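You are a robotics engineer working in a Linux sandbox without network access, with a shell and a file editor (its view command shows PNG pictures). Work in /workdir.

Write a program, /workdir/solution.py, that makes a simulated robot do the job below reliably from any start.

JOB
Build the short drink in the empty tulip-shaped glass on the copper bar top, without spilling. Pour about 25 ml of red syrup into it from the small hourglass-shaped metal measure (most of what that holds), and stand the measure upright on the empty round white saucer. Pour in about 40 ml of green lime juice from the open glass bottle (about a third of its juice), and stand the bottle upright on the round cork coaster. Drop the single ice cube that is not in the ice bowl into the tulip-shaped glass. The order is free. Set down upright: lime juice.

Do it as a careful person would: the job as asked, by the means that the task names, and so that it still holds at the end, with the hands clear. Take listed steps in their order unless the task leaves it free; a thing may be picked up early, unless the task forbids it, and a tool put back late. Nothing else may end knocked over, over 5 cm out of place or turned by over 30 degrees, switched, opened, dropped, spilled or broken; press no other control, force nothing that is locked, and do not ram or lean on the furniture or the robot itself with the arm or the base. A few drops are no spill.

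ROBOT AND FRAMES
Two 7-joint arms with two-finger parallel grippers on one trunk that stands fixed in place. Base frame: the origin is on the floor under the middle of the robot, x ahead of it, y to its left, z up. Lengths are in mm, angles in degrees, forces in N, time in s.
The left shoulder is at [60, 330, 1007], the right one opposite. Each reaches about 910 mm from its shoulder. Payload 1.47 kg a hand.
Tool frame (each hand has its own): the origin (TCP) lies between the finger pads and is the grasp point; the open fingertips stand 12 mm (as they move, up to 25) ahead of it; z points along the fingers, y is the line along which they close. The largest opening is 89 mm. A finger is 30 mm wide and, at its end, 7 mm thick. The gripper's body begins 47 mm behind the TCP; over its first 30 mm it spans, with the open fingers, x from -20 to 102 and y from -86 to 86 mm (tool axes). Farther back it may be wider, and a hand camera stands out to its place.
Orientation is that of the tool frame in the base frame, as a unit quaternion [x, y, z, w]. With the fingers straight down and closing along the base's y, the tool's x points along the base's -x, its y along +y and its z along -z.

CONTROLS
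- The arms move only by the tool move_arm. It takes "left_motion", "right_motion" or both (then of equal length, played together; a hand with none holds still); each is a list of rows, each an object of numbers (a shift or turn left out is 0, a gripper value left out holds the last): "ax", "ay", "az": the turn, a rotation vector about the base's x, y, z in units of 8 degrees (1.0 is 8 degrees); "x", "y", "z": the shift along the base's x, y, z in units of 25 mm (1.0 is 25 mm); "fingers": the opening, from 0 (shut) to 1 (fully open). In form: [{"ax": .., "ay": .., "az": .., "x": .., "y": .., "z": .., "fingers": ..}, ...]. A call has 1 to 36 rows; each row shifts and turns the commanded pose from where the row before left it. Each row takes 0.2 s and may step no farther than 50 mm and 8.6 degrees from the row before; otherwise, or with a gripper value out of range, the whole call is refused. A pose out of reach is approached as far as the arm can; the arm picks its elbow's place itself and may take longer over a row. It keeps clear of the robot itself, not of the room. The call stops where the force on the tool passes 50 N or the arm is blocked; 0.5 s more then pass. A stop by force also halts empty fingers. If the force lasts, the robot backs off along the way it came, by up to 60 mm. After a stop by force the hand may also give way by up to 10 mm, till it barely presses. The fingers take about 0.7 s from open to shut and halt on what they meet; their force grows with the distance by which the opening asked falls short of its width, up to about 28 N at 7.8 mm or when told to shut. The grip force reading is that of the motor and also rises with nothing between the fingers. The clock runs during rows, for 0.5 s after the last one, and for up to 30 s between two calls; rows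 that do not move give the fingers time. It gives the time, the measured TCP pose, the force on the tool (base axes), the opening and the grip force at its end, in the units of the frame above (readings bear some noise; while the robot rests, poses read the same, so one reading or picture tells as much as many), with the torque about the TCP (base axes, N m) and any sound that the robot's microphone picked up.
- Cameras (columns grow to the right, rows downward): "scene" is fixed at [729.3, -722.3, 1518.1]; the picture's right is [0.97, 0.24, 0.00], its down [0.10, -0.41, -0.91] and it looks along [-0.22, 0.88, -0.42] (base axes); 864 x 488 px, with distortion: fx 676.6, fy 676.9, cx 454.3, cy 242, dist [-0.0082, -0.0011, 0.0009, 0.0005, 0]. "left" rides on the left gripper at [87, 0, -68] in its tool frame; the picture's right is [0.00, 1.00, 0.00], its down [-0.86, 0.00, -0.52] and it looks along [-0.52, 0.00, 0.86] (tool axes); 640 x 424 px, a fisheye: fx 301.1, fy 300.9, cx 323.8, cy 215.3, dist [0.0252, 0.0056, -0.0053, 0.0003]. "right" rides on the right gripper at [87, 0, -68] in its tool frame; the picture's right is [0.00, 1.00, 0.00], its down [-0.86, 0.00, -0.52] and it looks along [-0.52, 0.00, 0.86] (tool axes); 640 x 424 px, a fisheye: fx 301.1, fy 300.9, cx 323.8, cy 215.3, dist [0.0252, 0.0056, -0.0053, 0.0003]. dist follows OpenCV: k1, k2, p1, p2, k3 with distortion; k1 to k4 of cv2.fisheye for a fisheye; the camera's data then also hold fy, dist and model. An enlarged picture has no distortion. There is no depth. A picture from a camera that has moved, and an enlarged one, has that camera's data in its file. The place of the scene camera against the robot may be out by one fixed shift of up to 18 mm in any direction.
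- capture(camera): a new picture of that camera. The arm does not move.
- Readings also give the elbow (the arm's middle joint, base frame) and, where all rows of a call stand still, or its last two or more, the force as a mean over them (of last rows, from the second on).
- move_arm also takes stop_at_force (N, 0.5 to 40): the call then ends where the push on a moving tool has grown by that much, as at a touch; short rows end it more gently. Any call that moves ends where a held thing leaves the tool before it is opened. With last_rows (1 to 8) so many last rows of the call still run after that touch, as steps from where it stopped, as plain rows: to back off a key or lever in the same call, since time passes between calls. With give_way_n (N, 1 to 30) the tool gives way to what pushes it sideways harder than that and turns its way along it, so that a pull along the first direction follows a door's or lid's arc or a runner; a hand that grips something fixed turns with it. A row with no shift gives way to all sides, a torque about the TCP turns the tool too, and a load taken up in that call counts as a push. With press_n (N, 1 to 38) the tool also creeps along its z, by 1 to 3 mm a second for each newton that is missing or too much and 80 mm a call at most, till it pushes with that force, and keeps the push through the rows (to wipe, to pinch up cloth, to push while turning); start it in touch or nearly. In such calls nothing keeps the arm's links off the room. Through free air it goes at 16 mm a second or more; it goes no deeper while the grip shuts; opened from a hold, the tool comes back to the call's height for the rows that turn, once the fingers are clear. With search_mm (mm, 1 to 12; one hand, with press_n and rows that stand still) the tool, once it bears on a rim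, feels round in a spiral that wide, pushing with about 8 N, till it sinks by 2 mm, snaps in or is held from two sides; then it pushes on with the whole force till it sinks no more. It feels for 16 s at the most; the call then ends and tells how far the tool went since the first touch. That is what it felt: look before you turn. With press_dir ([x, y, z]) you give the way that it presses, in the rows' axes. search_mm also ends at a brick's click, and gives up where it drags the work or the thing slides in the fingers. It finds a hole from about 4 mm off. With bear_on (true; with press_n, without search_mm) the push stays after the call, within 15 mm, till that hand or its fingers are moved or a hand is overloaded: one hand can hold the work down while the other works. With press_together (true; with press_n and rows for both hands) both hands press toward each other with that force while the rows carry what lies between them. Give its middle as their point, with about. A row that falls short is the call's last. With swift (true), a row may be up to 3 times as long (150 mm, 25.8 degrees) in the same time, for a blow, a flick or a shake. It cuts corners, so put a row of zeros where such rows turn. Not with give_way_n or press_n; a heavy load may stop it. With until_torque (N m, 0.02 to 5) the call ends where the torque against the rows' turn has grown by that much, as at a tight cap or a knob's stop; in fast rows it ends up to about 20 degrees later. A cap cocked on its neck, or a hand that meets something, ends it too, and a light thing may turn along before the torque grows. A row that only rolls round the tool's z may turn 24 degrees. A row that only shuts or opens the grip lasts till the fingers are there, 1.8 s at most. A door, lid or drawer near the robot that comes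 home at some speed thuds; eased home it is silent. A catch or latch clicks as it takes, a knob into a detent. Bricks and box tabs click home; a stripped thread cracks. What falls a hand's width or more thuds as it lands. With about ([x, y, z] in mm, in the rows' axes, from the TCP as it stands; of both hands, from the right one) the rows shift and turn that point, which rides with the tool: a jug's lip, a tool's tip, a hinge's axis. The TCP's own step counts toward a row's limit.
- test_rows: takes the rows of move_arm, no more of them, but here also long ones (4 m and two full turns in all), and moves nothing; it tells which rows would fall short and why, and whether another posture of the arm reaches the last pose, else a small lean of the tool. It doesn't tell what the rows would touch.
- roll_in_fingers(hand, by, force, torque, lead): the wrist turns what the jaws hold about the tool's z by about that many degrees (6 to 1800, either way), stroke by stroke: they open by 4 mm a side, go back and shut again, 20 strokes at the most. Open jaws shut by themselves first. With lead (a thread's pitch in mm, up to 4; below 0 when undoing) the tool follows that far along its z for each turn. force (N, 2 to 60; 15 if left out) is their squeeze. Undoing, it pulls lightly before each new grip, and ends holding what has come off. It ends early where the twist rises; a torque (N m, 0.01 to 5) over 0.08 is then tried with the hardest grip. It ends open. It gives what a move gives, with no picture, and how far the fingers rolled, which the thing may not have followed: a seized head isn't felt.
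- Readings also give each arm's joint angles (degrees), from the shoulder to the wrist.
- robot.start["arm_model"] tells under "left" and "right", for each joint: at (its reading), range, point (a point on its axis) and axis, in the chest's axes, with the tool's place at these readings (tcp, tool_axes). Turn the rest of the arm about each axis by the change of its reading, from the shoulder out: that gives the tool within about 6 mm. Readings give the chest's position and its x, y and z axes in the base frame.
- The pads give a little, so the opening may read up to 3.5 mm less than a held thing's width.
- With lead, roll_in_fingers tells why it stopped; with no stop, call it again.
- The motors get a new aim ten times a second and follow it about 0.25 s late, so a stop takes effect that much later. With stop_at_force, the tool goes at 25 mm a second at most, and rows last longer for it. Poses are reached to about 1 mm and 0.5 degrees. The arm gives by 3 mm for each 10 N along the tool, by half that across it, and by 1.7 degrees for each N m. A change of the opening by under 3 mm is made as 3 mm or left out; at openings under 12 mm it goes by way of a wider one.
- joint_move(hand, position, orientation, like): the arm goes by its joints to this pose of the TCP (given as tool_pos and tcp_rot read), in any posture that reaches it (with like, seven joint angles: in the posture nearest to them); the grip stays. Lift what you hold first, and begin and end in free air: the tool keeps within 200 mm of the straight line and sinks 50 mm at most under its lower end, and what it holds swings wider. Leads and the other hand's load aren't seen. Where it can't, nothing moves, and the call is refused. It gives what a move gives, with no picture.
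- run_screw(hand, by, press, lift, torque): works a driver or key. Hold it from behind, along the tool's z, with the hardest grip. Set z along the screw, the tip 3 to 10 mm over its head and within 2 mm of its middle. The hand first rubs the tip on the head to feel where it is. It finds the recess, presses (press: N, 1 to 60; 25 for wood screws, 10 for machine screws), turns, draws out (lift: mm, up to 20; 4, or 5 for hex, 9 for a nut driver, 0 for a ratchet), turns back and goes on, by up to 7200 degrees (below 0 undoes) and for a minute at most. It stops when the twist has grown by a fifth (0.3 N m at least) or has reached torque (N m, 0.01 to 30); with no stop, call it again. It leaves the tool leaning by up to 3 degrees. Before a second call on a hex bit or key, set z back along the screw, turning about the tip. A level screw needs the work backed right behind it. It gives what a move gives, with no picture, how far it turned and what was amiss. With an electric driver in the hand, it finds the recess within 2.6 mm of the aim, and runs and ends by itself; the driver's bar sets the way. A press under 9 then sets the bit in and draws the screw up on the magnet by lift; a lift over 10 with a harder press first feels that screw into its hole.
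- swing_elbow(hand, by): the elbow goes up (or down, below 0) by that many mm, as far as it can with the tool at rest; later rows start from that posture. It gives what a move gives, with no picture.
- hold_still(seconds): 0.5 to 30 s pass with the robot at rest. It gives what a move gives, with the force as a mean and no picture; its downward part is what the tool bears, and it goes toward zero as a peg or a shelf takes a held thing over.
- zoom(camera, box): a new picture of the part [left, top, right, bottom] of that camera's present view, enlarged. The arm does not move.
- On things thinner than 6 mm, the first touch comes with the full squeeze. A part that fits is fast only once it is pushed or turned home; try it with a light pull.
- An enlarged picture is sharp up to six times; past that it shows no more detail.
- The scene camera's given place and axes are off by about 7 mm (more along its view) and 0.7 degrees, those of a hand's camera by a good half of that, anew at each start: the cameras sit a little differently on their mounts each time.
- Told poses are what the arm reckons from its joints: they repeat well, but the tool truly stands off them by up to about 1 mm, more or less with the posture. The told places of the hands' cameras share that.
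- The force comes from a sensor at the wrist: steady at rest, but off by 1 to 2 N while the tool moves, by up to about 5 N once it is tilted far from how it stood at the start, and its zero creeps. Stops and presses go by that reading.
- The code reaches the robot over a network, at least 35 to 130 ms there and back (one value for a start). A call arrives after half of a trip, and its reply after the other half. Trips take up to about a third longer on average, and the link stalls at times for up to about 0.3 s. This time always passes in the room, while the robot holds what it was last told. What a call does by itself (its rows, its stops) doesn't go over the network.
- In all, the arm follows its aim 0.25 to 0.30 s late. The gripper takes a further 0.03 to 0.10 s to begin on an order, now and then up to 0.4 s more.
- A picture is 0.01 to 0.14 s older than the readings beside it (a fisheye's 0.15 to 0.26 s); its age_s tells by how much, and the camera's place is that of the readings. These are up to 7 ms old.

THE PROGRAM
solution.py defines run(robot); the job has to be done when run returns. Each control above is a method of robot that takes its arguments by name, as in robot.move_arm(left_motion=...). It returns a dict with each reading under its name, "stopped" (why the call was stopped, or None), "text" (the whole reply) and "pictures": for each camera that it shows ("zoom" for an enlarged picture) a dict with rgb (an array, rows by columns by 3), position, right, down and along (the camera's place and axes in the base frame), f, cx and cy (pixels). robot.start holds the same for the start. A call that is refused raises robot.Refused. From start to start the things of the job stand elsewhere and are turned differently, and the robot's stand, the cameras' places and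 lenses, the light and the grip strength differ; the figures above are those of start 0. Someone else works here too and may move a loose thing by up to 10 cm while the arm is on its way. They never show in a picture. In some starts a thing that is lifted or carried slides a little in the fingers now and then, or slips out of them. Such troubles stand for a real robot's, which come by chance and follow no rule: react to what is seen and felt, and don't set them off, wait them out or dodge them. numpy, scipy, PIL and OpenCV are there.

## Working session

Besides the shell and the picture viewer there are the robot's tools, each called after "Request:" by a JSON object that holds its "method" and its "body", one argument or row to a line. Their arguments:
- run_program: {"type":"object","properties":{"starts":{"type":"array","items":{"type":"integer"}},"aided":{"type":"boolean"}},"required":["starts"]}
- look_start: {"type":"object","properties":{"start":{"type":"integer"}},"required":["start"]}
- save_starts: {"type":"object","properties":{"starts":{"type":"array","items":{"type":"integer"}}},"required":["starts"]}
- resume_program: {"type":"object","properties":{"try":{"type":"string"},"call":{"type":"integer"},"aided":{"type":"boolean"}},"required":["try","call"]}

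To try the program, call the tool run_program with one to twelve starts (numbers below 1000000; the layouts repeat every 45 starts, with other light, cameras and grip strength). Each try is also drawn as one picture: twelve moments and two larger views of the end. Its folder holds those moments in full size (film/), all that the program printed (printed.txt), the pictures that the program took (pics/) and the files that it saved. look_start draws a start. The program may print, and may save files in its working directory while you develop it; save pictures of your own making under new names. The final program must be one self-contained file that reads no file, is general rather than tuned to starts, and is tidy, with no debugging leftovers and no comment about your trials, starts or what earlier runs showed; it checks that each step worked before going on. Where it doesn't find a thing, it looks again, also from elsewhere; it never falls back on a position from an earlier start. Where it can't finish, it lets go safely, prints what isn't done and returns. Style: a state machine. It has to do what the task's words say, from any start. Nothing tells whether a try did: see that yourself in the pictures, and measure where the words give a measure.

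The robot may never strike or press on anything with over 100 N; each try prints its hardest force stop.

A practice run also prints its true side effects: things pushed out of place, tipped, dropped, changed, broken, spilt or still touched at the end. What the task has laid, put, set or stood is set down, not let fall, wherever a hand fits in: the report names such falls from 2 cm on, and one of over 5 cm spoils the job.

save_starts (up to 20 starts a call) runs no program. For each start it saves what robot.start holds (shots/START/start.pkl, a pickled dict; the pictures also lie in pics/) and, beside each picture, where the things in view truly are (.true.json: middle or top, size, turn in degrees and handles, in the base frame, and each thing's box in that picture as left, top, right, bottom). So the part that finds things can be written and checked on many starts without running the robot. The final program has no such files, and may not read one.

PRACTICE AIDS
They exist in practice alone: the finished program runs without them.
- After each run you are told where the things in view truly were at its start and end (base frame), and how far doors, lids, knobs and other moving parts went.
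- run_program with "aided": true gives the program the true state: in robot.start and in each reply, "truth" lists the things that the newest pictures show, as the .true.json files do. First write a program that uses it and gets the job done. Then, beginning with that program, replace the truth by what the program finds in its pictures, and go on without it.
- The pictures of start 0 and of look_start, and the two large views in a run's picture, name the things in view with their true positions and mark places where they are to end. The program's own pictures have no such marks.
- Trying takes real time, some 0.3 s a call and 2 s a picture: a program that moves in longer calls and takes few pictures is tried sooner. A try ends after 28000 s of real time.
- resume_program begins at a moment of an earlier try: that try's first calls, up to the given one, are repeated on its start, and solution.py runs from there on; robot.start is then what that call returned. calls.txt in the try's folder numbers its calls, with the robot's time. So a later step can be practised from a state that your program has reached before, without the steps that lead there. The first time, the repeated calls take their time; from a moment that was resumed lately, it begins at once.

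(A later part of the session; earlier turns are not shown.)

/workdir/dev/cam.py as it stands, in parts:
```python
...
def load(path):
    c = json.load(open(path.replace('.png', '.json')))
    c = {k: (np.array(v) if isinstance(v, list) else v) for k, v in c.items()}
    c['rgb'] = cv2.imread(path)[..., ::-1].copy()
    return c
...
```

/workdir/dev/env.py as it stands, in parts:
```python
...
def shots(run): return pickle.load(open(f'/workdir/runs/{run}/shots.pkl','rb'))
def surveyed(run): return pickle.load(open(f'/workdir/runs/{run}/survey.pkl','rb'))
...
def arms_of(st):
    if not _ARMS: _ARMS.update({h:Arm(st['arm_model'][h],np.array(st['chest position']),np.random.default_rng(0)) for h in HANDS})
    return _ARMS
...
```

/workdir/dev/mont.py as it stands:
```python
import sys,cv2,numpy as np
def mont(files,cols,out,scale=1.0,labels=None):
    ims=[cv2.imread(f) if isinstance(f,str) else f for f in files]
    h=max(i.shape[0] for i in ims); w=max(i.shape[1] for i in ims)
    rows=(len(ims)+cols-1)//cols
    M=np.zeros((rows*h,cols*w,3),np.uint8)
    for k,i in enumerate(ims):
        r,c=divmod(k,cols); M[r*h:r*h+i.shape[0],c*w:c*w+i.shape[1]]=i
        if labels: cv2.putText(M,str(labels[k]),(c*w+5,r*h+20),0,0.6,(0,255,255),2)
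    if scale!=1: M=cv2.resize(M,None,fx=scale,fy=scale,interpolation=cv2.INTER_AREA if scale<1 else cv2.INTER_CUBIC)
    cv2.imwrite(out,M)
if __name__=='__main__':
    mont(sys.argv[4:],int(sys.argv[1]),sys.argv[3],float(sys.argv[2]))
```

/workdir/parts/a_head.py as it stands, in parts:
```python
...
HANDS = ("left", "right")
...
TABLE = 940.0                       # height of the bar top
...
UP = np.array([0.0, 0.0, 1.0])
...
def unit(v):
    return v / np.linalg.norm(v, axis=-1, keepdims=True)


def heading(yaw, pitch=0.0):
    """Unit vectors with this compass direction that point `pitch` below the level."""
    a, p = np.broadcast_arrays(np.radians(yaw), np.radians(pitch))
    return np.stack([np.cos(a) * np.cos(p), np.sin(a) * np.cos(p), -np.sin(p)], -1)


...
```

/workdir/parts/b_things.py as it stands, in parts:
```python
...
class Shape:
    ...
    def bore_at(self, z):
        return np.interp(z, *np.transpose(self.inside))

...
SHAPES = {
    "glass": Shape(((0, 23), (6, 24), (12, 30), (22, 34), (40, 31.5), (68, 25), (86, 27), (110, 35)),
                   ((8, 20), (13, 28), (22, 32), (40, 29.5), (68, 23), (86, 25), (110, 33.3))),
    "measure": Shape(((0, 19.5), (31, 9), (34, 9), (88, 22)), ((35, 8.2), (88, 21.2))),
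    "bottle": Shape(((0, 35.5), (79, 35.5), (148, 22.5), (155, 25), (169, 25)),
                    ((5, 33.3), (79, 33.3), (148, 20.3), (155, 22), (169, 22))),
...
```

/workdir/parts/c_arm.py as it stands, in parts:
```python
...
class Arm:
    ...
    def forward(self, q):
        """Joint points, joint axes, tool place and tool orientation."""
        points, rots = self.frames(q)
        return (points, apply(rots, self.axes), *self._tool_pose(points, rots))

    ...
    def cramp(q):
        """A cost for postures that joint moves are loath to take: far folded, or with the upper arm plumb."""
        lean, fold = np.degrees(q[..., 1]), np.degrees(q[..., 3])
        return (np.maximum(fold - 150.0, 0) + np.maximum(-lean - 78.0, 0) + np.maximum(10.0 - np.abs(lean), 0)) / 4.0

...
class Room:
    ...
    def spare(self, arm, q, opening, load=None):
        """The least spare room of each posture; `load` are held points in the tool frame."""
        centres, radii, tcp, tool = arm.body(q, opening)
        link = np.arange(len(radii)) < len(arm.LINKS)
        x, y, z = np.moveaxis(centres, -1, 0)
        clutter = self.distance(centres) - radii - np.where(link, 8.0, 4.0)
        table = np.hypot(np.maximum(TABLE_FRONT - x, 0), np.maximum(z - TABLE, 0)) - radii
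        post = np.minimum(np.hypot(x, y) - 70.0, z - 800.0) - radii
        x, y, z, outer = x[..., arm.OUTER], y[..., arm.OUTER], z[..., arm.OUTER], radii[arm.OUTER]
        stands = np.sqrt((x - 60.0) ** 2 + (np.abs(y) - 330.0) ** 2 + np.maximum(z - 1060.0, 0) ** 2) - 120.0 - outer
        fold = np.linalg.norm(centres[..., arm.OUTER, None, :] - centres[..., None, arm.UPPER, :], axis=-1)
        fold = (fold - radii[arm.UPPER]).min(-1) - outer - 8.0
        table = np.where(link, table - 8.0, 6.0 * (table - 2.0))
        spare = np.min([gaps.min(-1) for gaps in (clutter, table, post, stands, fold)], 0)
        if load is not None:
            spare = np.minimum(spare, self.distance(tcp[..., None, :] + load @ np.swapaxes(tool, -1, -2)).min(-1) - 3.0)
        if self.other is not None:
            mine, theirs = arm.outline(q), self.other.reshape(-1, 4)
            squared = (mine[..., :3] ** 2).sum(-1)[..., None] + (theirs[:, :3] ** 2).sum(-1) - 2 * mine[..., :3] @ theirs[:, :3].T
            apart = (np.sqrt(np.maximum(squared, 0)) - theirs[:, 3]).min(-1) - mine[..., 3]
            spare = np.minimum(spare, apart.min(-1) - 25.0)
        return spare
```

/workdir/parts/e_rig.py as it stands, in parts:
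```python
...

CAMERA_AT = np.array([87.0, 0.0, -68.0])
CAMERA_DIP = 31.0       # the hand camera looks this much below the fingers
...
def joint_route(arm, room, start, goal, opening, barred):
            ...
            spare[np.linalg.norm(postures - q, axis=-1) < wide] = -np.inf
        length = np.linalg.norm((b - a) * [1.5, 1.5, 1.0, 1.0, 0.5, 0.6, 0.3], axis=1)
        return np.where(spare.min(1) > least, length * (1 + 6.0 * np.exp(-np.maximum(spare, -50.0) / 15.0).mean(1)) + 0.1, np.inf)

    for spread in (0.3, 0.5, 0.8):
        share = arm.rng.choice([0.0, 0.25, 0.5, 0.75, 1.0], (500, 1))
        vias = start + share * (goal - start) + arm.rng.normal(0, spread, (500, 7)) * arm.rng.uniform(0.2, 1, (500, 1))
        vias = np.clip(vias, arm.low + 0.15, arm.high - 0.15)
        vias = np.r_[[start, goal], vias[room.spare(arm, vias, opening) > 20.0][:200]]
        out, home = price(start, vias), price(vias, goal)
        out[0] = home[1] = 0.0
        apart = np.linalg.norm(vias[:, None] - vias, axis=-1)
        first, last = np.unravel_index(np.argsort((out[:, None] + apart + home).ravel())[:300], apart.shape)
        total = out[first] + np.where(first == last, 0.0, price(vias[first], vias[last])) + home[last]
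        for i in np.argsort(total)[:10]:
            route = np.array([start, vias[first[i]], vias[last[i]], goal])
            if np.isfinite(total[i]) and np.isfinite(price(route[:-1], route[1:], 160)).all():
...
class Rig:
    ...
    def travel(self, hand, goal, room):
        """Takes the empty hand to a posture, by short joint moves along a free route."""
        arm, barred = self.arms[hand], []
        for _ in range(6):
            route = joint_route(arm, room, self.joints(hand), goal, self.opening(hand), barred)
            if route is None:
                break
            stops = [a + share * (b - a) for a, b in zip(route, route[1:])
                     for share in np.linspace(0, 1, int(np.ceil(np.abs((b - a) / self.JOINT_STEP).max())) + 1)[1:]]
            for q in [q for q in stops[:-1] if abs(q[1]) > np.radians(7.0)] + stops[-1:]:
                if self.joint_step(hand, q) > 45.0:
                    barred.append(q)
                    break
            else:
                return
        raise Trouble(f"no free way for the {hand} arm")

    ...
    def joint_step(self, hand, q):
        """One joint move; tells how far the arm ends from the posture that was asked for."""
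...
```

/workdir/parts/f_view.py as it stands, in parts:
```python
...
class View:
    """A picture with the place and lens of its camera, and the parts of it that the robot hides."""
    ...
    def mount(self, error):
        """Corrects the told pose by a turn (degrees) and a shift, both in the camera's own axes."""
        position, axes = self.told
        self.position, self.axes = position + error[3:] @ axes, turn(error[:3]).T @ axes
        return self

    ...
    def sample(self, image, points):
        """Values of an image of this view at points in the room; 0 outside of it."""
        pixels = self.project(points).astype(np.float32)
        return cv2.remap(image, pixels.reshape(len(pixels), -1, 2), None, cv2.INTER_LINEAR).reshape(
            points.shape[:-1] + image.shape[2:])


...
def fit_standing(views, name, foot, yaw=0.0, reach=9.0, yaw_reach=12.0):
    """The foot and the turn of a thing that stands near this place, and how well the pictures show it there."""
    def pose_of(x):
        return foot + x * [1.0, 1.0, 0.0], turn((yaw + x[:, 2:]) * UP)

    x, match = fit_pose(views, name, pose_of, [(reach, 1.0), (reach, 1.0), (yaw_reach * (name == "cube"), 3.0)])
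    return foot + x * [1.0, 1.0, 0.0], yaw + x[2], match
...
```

```bash
cd /workdir; export OMP_NUM_THREADS=1 OPENBLAS_NUM_THREADS=1; cat > /tmp/a.py <<'E'
exec(open('/workdir/dev/env.py').read())
import os
views,T,st=surveyed('031_start12'); arms=arms_of(st); rows=[]
for f in sorted(glob.glob('runs/*/steps.pkl')):
    for s in pickle.load(open(f,'rb')):
        if len(s)<6: continue
        h,q0,q,got,oq,ok=s
        if isinstance(ok,(bool,np.bool_)): continue
        P=arms[h].forward(q)[0]; G=arms[h].forward(got)[0]
        rows.append((f.split('/')[1],h,q0,q,got,ok,P,G))
print(len(rows))
pickle.dump(rows,open('/tmp/rows.pkl','wb'))
import cv2
im=np.full((900,1500,3),255,np.uint8)
for r in rows:
    run,h,q0,q,got,ok,P,G=r
    col=(0,160,0) if ok<15 else (255,128,0) if ok<45 else (0,0,255) if np.isfinite(ok) else (0,0,0)
    f=lambda p:(int(750-p[1]),int(500-p[0]))
    cv2.circle(im,f(P[3]),2 if ok<15 else 4,col,-1)
    if 45<ok<np.inf: cv2.line(im,f(P[3]),f(G[3]),(0,0,255),1)
for y in(-330,330): cv2.drawMarker(im,(750-y,440),(0,0,0))
cv2.imwrite('view/a.png',im)
for r in rows:
    run,h,q0,q,got,ok,P,G=r
    if ok>45: print(run,h[0],np.degrees(q).astype(int),'from',np.degrees(q0).astype(int),'elb',P[3].astype(int),'->',G[3].astype(int),'%.0f'%ok)
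E
python3 /tmp/a.py | awk '!s[substr($0,1,50)]++' | cut -c1-170 | tail -70
```

```text
972
028_start3 l [-68   1  44  88  82 127 -29] from [-43  -2  12  81  54 126  24] elb [ 110  357 1299] -> [  94  347 1302] inf
028_start3 r [-26   4 -41  57  67  55  -4] from [-25   5 -40  38  62  90   8] elb [  98 -388 1296] -> [ 107 -389 1294] inf
029_start10 r [-31 -78   6 134  32  80 -27] from [-47 -58  -6 128  26  74 -42] elb [-172 -181 1118] -> [ -27 -478 1249] 383
029_start10 r [-24 -73  27 125  49  76 -20] from [-28 -77   6 134  31  79 -26] elb [-174 -196 1132] -> [-181 -236 1153] 49
029_start11 l [-18 -65 -13 131   1  65 -17] from [  6 -51 -12 110  -1  87 -57] elb [-176  261 1174] -> [ -55  132 1197] 185
029_start11 r [-25 -59 -16 128  15  69 -41] from [ -2 -43 -10 112  10  83 -72] elb [-151 -245 1198] -> [ -63 -164 1221] 128
029_start11 r [-24 -76   5 135  29  76 -27] from [-25 -59 -16 128  16  69 -42] elb [-185 -213 1128] -> [-207 -360 1134] 152
029_start11 r [-20 -71  28 126  45  72 -16] from [-22 -76   5 135  28  76 -26] elb [-178 -215 1142] -> [-183 -262 1164] 55
029_start6 r [-39 -77   5 132  38  86 -36] from [-47 -57  -6 127  26  74 -42] elb [-148 -151 1121] -> [  -8 -497 1243] 425
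029_start7 l [-19 -64 -12 131   0  63 -15] from [  0 -47  -7 113   0  81 -56] elb [-172  260 1179] -> [ -54  131 1197] 182
029_start7 r [-25 -76   5 133  28  79 -26] from [-27 -57 -13 126  16  73 -39] elb [-182 -206 1127] -> [ -14 -487 1247] 377
029_start7 r [-20 -71  28 125  45  72 -16] from [-23 -76   5 133  27  78 -24] elb [-177 -214 1143] -> [-182 -262 1166] 56
029_start7 r [-20 -71  28 125  45  72 -16] from [ -9 -66  27 127  36  66  -9] elb [-177 -214 1143] -> [-182 -262 1165] 56
029_start7 l [ 19 -50 -36  99   7  78 -39] from [ 28 -28 -32  98  -8  72   3] elb [-118  426 1224] -> [ -85  340 1266] 115
029_start8 l [ 10 -69 -13 131 -33  71  23] from [-14 -46 -11 110 -18  93  76] elb [-190  388 1156] -> [-112  294 1246] inf
029_start8 l [  4 -67 -13 126 -32  75  37] from [-14 -46 -11 110 -18  93  76] elb [-188  362 1167] -> [-112  294 1246] inf
029_start9 l [-18 -65 -13 131   1  65 -17] from [  7 -49 -15 115  -1  81 -59] elb [-176  261 1174] -> [ -55  132 1197] 185
029_start9 r [-25 -59 -16 128  15  69 -41] from [ -1 -44 -10 112   9  83 -72] elb [-152 -246 1197] -> [ -63 -164 1221] 130
029_start9 r [-23 -76   5 135  29  76 -27] from [-25 -59 -16 128  15  69 -41] elb [-186 -215 1128] -> [-207 -360 1134] 150
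029_start9 r [-19 -71  28 126  44  72 -16] from [-21 -75   5 135  28  75 -26] elb [-179 -218 1143] -> [-182 -262 1164] 52
029_start9 r [-19 -71  28 126  44  72 -16] from [ -9 -66  28 127  36  66  -9] elb [-179 -218 1143] -> [-183 -262 1165] 52
031_start12 l [-18 -65 -13 131   1  65 -17] from [  2 -50 -10 115   0  83 -57] elb [-176  261 1174] -> [ -56  132 1197] 184
031_start12 r [-28 -59 -15 128  17  69 -43] from [ -4 -44  -9 113  11  83 -74] elb [-145 -236 1200] -> [ -64 -164 1221] 116
031_start12 r [-29 -76   5 134  33  79 -31] from [-31 -58 -14 128  20  70 -45] elb [-175 -191 1126] -> [   2 -503 1242] 406
031_start12 r [-24 -74  28 125  49  76 -19] from [-27 -76   5 135  31  78 -29] elb [-173 -194 1131] -> [-183 -261 1164] 80
031_start13 r [-31 -77   6 134  32  80 -27] from [-47 -57  -6 127  26  74 -42] elb [-172 -181 1119] -> [ -23 -481 1249] 387
031_start13 r [-24 -74  27 125  49  76 -20] from [-28 -77   6 134  31  79 -26] elb [-173 -195 1132] -> [-182 -235 1152] 49
031_start14 l [-19 -64 -12 131   0  63 -15] from [  5 -48 -11 111  -1  84 -55] elb [-172  260 1179] -> [ -55  132 1197] 181
031_start15 l [ 12 -70 -13 131 -35  73  24] from [-13 -44 -12 104 -19  96  76] elb [-189  399 1154] -> [-105  302 1252] inf
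031_start15 l [  6 -66 -14 125 -33  77  38] from [-13 -44 -12 104 -19  96  76] elb [-186  372 1168] -> [-105  302 1252] inf
031_start15 l [ 10 -63 -18 115 -41  71  30] from [-13 -44 -12 104 -19  96  76] elb [-171  389 1183] -> [-129  242 1219] 169
031_start15 l [ 39 -61 -37  95  -7  83 -32] from [ 16 -40 -37 112 -24  57   1] elb [-103  505 1183] -> [-105  408 1241] 129
031_start15 l [ 27 -56 -38  97   5  84 -43] from [ 14 -45 -40  95  18  85 -52] elb [-121  462 1202] -> [-117  410 1232] 68
031_start15 r [-41 -76   4 132  40  88 -40] from [-46 -54  -8 123  27  78 -47] elb [-142 -148 1127] -> [ -87 -184 1220] inf
031_start16 l [-18 -65 -13 131   1  65 -17] from [  4 -50 -11 110   0  86 -58] elb [-176  261 1174] -> [ -62  135 1196] 178
031_start16 r [-23 -60 -17 128  14  68 -40] from [  0 -42 -10 110   9  83 -70] elb [-156 -252 1196] -> [ -62 -164 1221] 138
031_start16 r [-23 -76   5 135  29  76 -27] from [-25 -59 -16 128  15  69 -41] elb [-187 -217 1128] -> [-207 -359 1134] 147
031_start16 r [-19 -71  28 126  44  71 -16] from [-21 -75   5 135  27  75 -25] elb [-179 -219 1144] -> [-183 -260 1163] 48
031_start17 l [-26 -75  27 127  53  76 -24] from [-32 -77   6 132  31  82 -26] elb [-173  188 1125] -> [-184  238 1150] 61
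031_start17 r [-40 -76   6 132  38  85 -34] from [-47 -57  -6 127  26  74 -42] elb [-143 -147 1124] -> [-193 -410 1140] 275
031_start17 r [ -6   7  57  82 -71  37  42] from [-20 -20   3  94   4  71 -27] elb [ 130 -292 1293] -> [  10 -308 1299] inf
```

View /workdir/view/a.png

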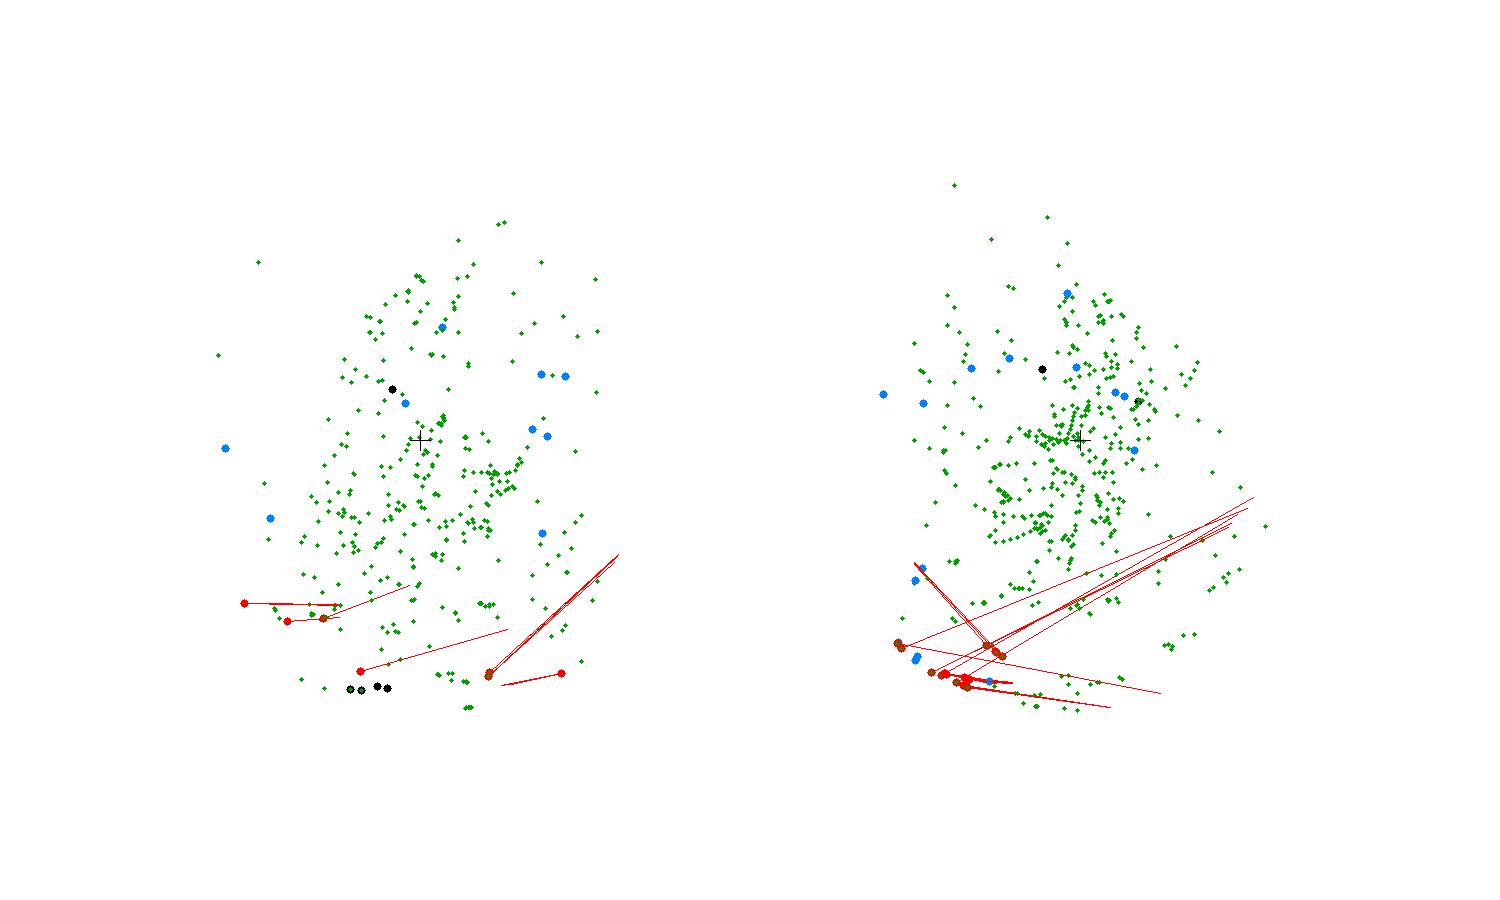

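```bash
cd /workdir; export OMP_NUM_THREADS=1 OPENBLAS_NUM_THREADS=1; cat dev/mont.py; tail -8 runs/031_start13/calls.txt; cat > /tmp/a.py <<'E'
exec(open('/workdir/dev/env.py').read())
S=shots('031_start13')
for s in S[-8:]: print(s['tag'],s['hand'],s['pose'][0],s['truth']['bottle']['centre'],s['truth']['bottle']['tilt'],s['openings'],s['rgb'].shape)
ims=[cv2.resize(s['rgb'],(640,424)) for s in S if s['tag'] in('closed bottle','lifted bottle')]
f=cv2.imread(sorted(glob.glob('runs/031_start13/film/*'))[-1])[...,::-1]; print(f.shape)
g=cv2.imread('runs/031_start13/film.png')[...,::-1]
cv2.imwrite('view/a.png',np.vstack([np.hstack(ims),g[600:]])[...,::-1])
E
python3 /tmp/a.py
```

```text
import sys,cv2,numpy as np
def mont(files,cols,out,scale=1.0,labels=None):
    ims=[cv2.imread(f) if isinstance(f,str) else f for f in files]
    h=max(i.shape[0] for i in ims); w=max(i.shape[1] for i in ims)
    rows=(len(ims)+cols-1)//cols
    M=np.zeros((rows*h,cols*w,3),np.uint8)
    for k,i in enumerate(ims):
        r,c=divmod(k,cols); M[r*h:r*h+i.shape[0],c*w:c*w+i.shape[1]]=i
        if labels: cv2.putText(M,str(labels[k]),(c*w+5,r*h+20),0,0.6,(0,255,255),2)
    if scale!=1: M=cv2.resize(M,None,fx=scale,fy=scale,interpolation=cv2.INTER_AREA if scale<1 else cv2.INTER_CUBIC)
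    cv2.imwrite(out,M)
if __name__=='__main__':
    mont(sys.argv[4:],int(sys.argv[1]),sys.argv[3],float(sys.argv[2]))
126 203.0 s hold_still
127 205.6 s move_arm
128 205.8 s capture
129 206.0 s zoom
130 207.9 s move_arm
131 209.1 s hold_still
132 209.2 s capture
133 213.3 s move_arm
ready bottle left [ 564.6  351.5 1095.8] [558.0, 381.0, 1025.0] 0 {'left': 88.8, 'right': 88.8} (424, 640, 3)
watch ready bottle right [ 342.8 -506.1 1366. ] [558.0, 381.0, 1025.0] 0 {'left': 88.8, 'right': 88.8} (640, 640, 3)
z ready bottle left [ 564.6  351.5 1095.8] [558.0, 381.0, 1025.0] 0 {'left': 88.8, 'right': 88.8} (640, 640, 3)
half bottle left [ 562.3  363.9 1051.1] [558.0, 381.0, 1025.0] 0 {'left': 88.8, 'right': 88.8} (424, 640, 3)
at bottle left [ 559.3  373.1 1006. ] [558.0, 381.0, 1025.0] 0 {'left': 88.8, 'right': 88.8} (424, 640, 3)
closed bottle left [ 559.3  373.3 1006.1] [558.0, 381.0, 1025.0] 0 {'left': 70.8, 'right': 88.8} (424, 640, 3)
z closed bottle left [ 559.3  373.3 1006.1] [558.0, 381.0, 1025.0] 0 {'left': 70.8, 'right': 88.8} (640, 640, 3)
lifted bottle left [ 559.3  373.3 1031.2] [558.0, 381.0, 1036.0] 0 {'left': 70.8, 'right': 88.8} (424, 640, 3)
(400, 640, 3)
```

View /workdir/view/a.png

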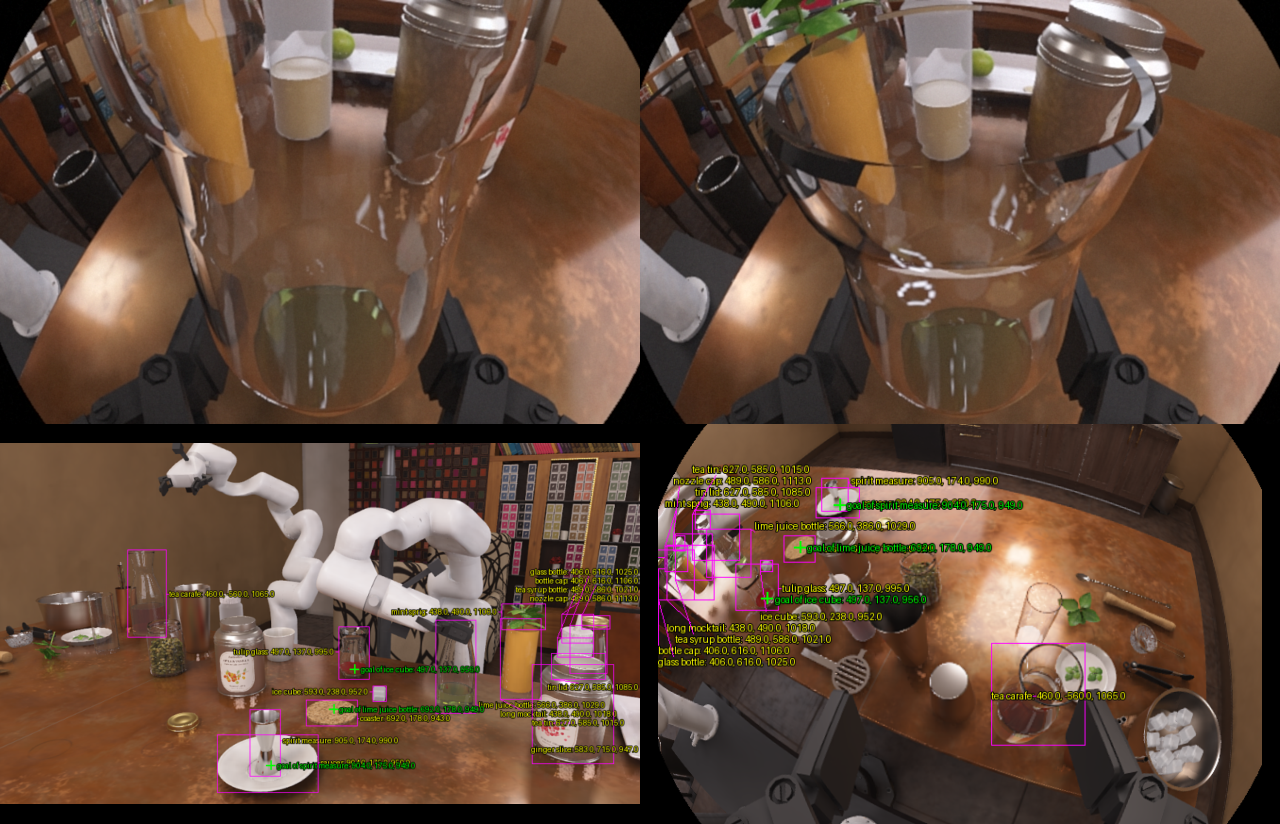

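```bash
cd /workdir; export OMP_NUM_THREADS=1 OPENBLAS_NUM_THREADS=1; python3 - <<'E'
import re
p='parts/e_rig.py'; s=open(p).read()
old=s[s.index("            stops = [a + share"):s.index("                if self.joint_step(hand, q) > 45.0:")]
new='''            stops = []
            for a, b in zip(route, route[1:]):
                steps = int(np.ceil(np.abs((b - a) / self.JOINT_STEP).max()))
                between = np.linspace(a, b, steps + 1)[1:-1]
                stops += [*between[np.abs(between[:, 1]) > PLUMB], b][:steps]
            for q in stops:
'''
s=s.replace(old,new)
s=s.replace("        vias = np.r_[[start, goal], vias[room.spare(arm, vias, opening) > 20.0][:200]]","        vias = np.r_[[start, goal], vias[(room.spare(arm, vias, opening) > 20.0) & (np.abs(vias[:, 1]) > PLUMB)][:200]]")
s=s.replace("CAMERA_AT = np","PLUMB = np.radians(8.0)     # joint moves do not stop where the upper arm is more upright than this\nCAMERA_AT = np")
open(p,'w').write(s)
p='parts/c_arm.py'; s=open(p).read()
s=s.replace("        post = np.minimum(np.hypot(x, y) - 70.0, z - 800.0) - radii\n","        post = np.minimum(np.minimum(np.hypot(x, y) - 70.0, z - 800.0), x + 165.0) - radii      # and the space behind\n")
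s=s.replace('''        return (np.maximum(fold - 150.0, 0) + np.maximum(-lean - 78.0, 0) + np.maximum(10.0 - np.abs(lean), 0)) / 4.0''','''        return (np.maximum(fold - 150.0, 0) + np.maximum(10.0 - np.abs(lean), 0)) / 4.0''')
open(p,'w').write(s)
E
cat > /tmp/a.py <<'E'
exec(open('/workdir/dev/env.py').read())
ims=[];lab=[]
for n in (12,14,15,16,17):
    S=shots(f'031_start{n}')
    for s in S:
        if s['tag'] in('glass before measure','glass after measure','glass after bottle') or (s['tag']=='after bottle' and s['hand']=='scene'):
            ims.append(cv2.resize(s['rgb'],(380,380),interpolation=cv2.INTER_AREA)[...,::-1]); lab.append(f"{n} {s['tag']}")
mont(ims,4,'view/a.png',labels=lab)
E
python3 /tmp/a.py
```

```text
(no output)
```

View /workdir/view/a.png

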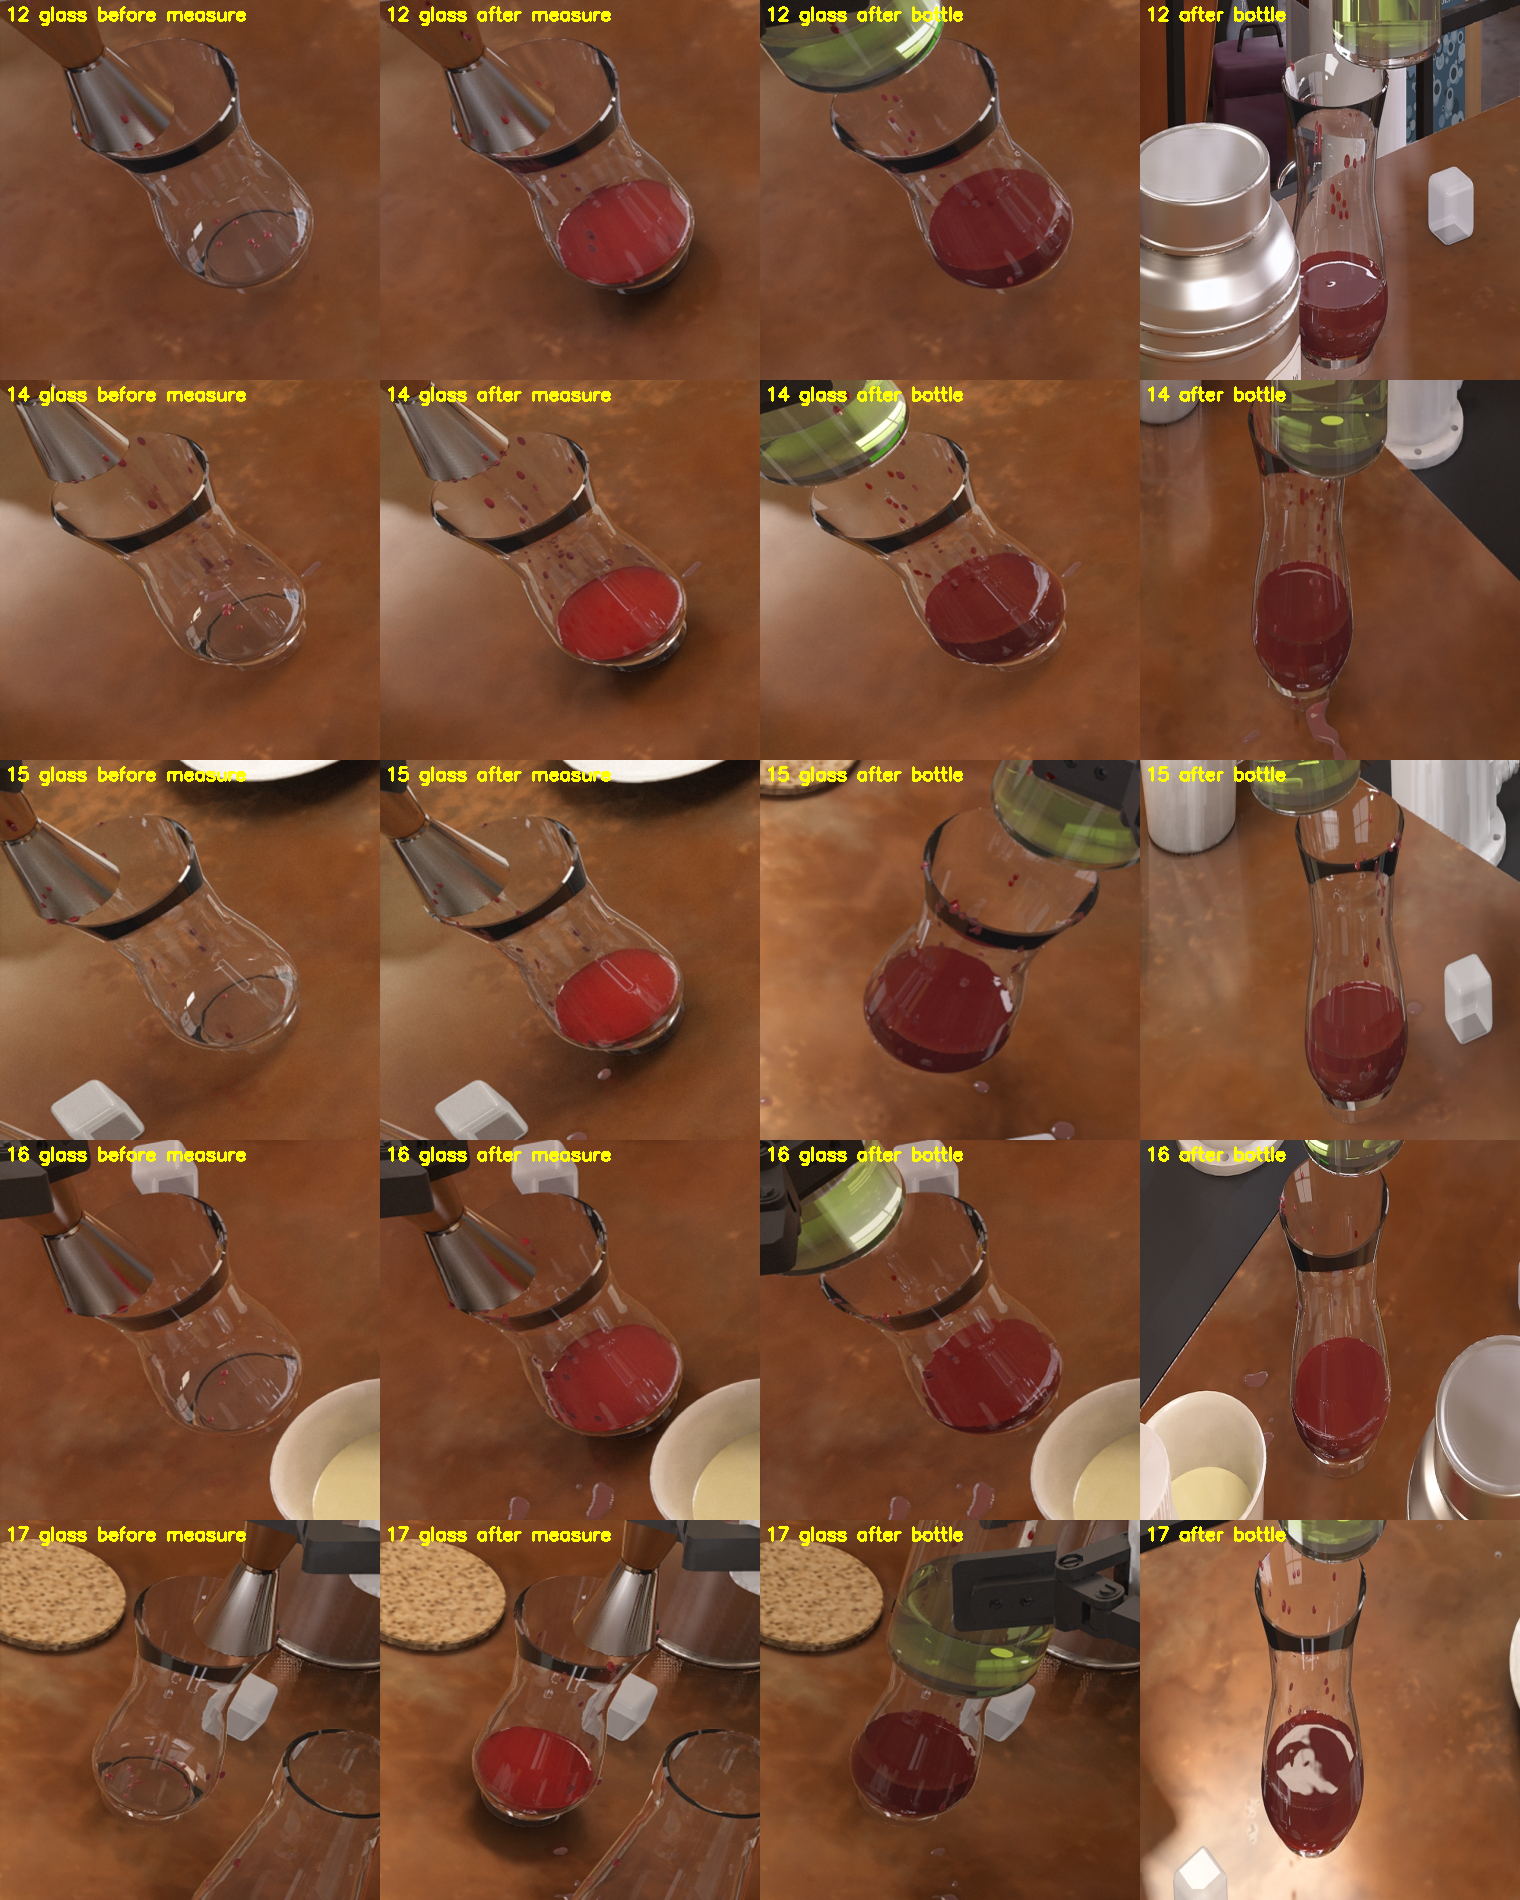

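```bash
cd /workdir; export OMP_NUM_THREADS=1 OPENBLAS_NUM_THREADS=1; cat > /tmp/a.py <<'E'
exec(open('/workdir/dev/env.py').read())
ims=[];lab=[]
G=SHAPES['glass']
for n in (12,15,16,17):
    S=shots(f'031_start{n}'); E=pickle.load(open(f'runs/031_start{n}/mount.pkl','rb'))
    for s in S:
        if s['tag'] in('glass after measure','glass after bottle') or (s['tag'] in('after bottle','after measure') and s['hand']=='scene'):
            v=View(s,'zoom',np.zeros((0,4)))
            if s['hand'] in HANDS: v.mount(E[s['hand']])
            foot=np.r_[s['truth']['glass']['centre'][:2],TABLE]
            f,_,m=fit_standing([v],'glass',foot,reach=25 if s['hand']=='scene' else 8)
            print(n,s['tag'],s['hand'],s['rgb'].shape,f-foot,'%.2f'%m,'d',np.linalg.norm(v.position-foot).round(), v.focal)
            # rectified: vertical plane through the axis, facing the camera
            d=unit((foot-v.position)*[1,1,0]); r=np.cross(d,UP)
            z,x=np.mgrid[150:-40:-0.35,-50:50:0.35]
            P=f+z[...,None]*UP+x[...,None]*r
            im=v.sample(v.rgb,P).copy()
            def draw(Q,col):
                D=Q-v.position; t=((f-v.position)@d)/(D@d); W=v.position+D*t[:,None]-f
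                for a,b in zip(W@r,W[:,2]): cv2.circle(im,(int((a+50)/0.35),int((150-b)/0.35)),0,col,-1)
            ang=np.arange(0,360,4.)
            for h,col in((8,(0,255,0)),(17,(0,255,255)),(30,(255,255,0))): draw(f+G.bore_at(h)*heading(ang)+h*UP,col)
            draw(f+35*heading(ang)+110*UP,(0,255,0))
            ims.append(im[...,::-1]); lab.append(f"{n} {s['tag'][-7:]} {s['hand']}")
mont(ims,8,'view/a.png',labels=lab,scale=0.85)
E
python3 /tmp/a.py
```

```text
12 glass after measure right (640, 640, 3) [ 0.2 -3.1  0. ] 0.38 d 761.0 [2321.7 2321.7]
12 after measure scene (486, 864, 3) [ 25.  -13.1   0. ] 0.16 d 1204.0 [4111.7 4111.7]
12 glass after bottle right (640, 640, 3) [ 0.2 -3.5  0. ] 0.34 d 761.0 [2321.7 2321.7]
12 after bottle scene (486, 864, 3) [7.1 2.2 0. ] 0.13 d 1204.0 [4111.7 4111.7]
15 glass after measure right (640, 640, 3) [-0.4 -3.   0. ] 0.32 d 844.0 [2245.3 2245.3]
15 after measure scene (486, 864, 3) [-3.6 17.9  0. ] 0.30 d 1412.0 [4818.3 4818.3]
15 glass after bottle left (640, 640, 3) [-0.3 -1.1  0. ] 0.31 d 724.0 [2387.5 2387.5]
15 after bottle scene (486, 864, 3) [-3.6 17.7  0. ] 0.36 d 1412.0 [4818.3 4818.3]
16 glass after measure right (640, 640, 3) [-0.1 -1.6  0. ] 0.31 d 734.0 [2245.3 2245.3]
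16 after measure scene (486, 864, 3) [1.8 5.6 0. ] 0.31 d 925.0 [3091.4 3091.4]
16 glass after bottle right (640, 640, 3) [-0.  -2.1  0. ] 0.27 d 734.0 [2241.8 2241.8]
16 after bottle scene (486, 864, 3) [2.3 6.1 0. ] 0.28 d 925.0 [3091.4 3091.4]
17 glass after measure left (640, 640, 3) [-1.9 -4.1  0. ] 0.34 d 851.0 [2387.5 2387.5]
17 after measure scene (486, 864, 3) [ -5.3 -11.    0. ] 0.37 d 866.0 [2895.1 2895.1]
17 glass after bottle left (640, 640, 3) [-2.2 -4.3  0. ] 0.18 d 850.0 [2387.5 2387.5]
17 after bottle scene (486, 864, 3) [ -5.3 -10.8   0. ] 0.40 d 866.0 [2895.1 2895.1]
```

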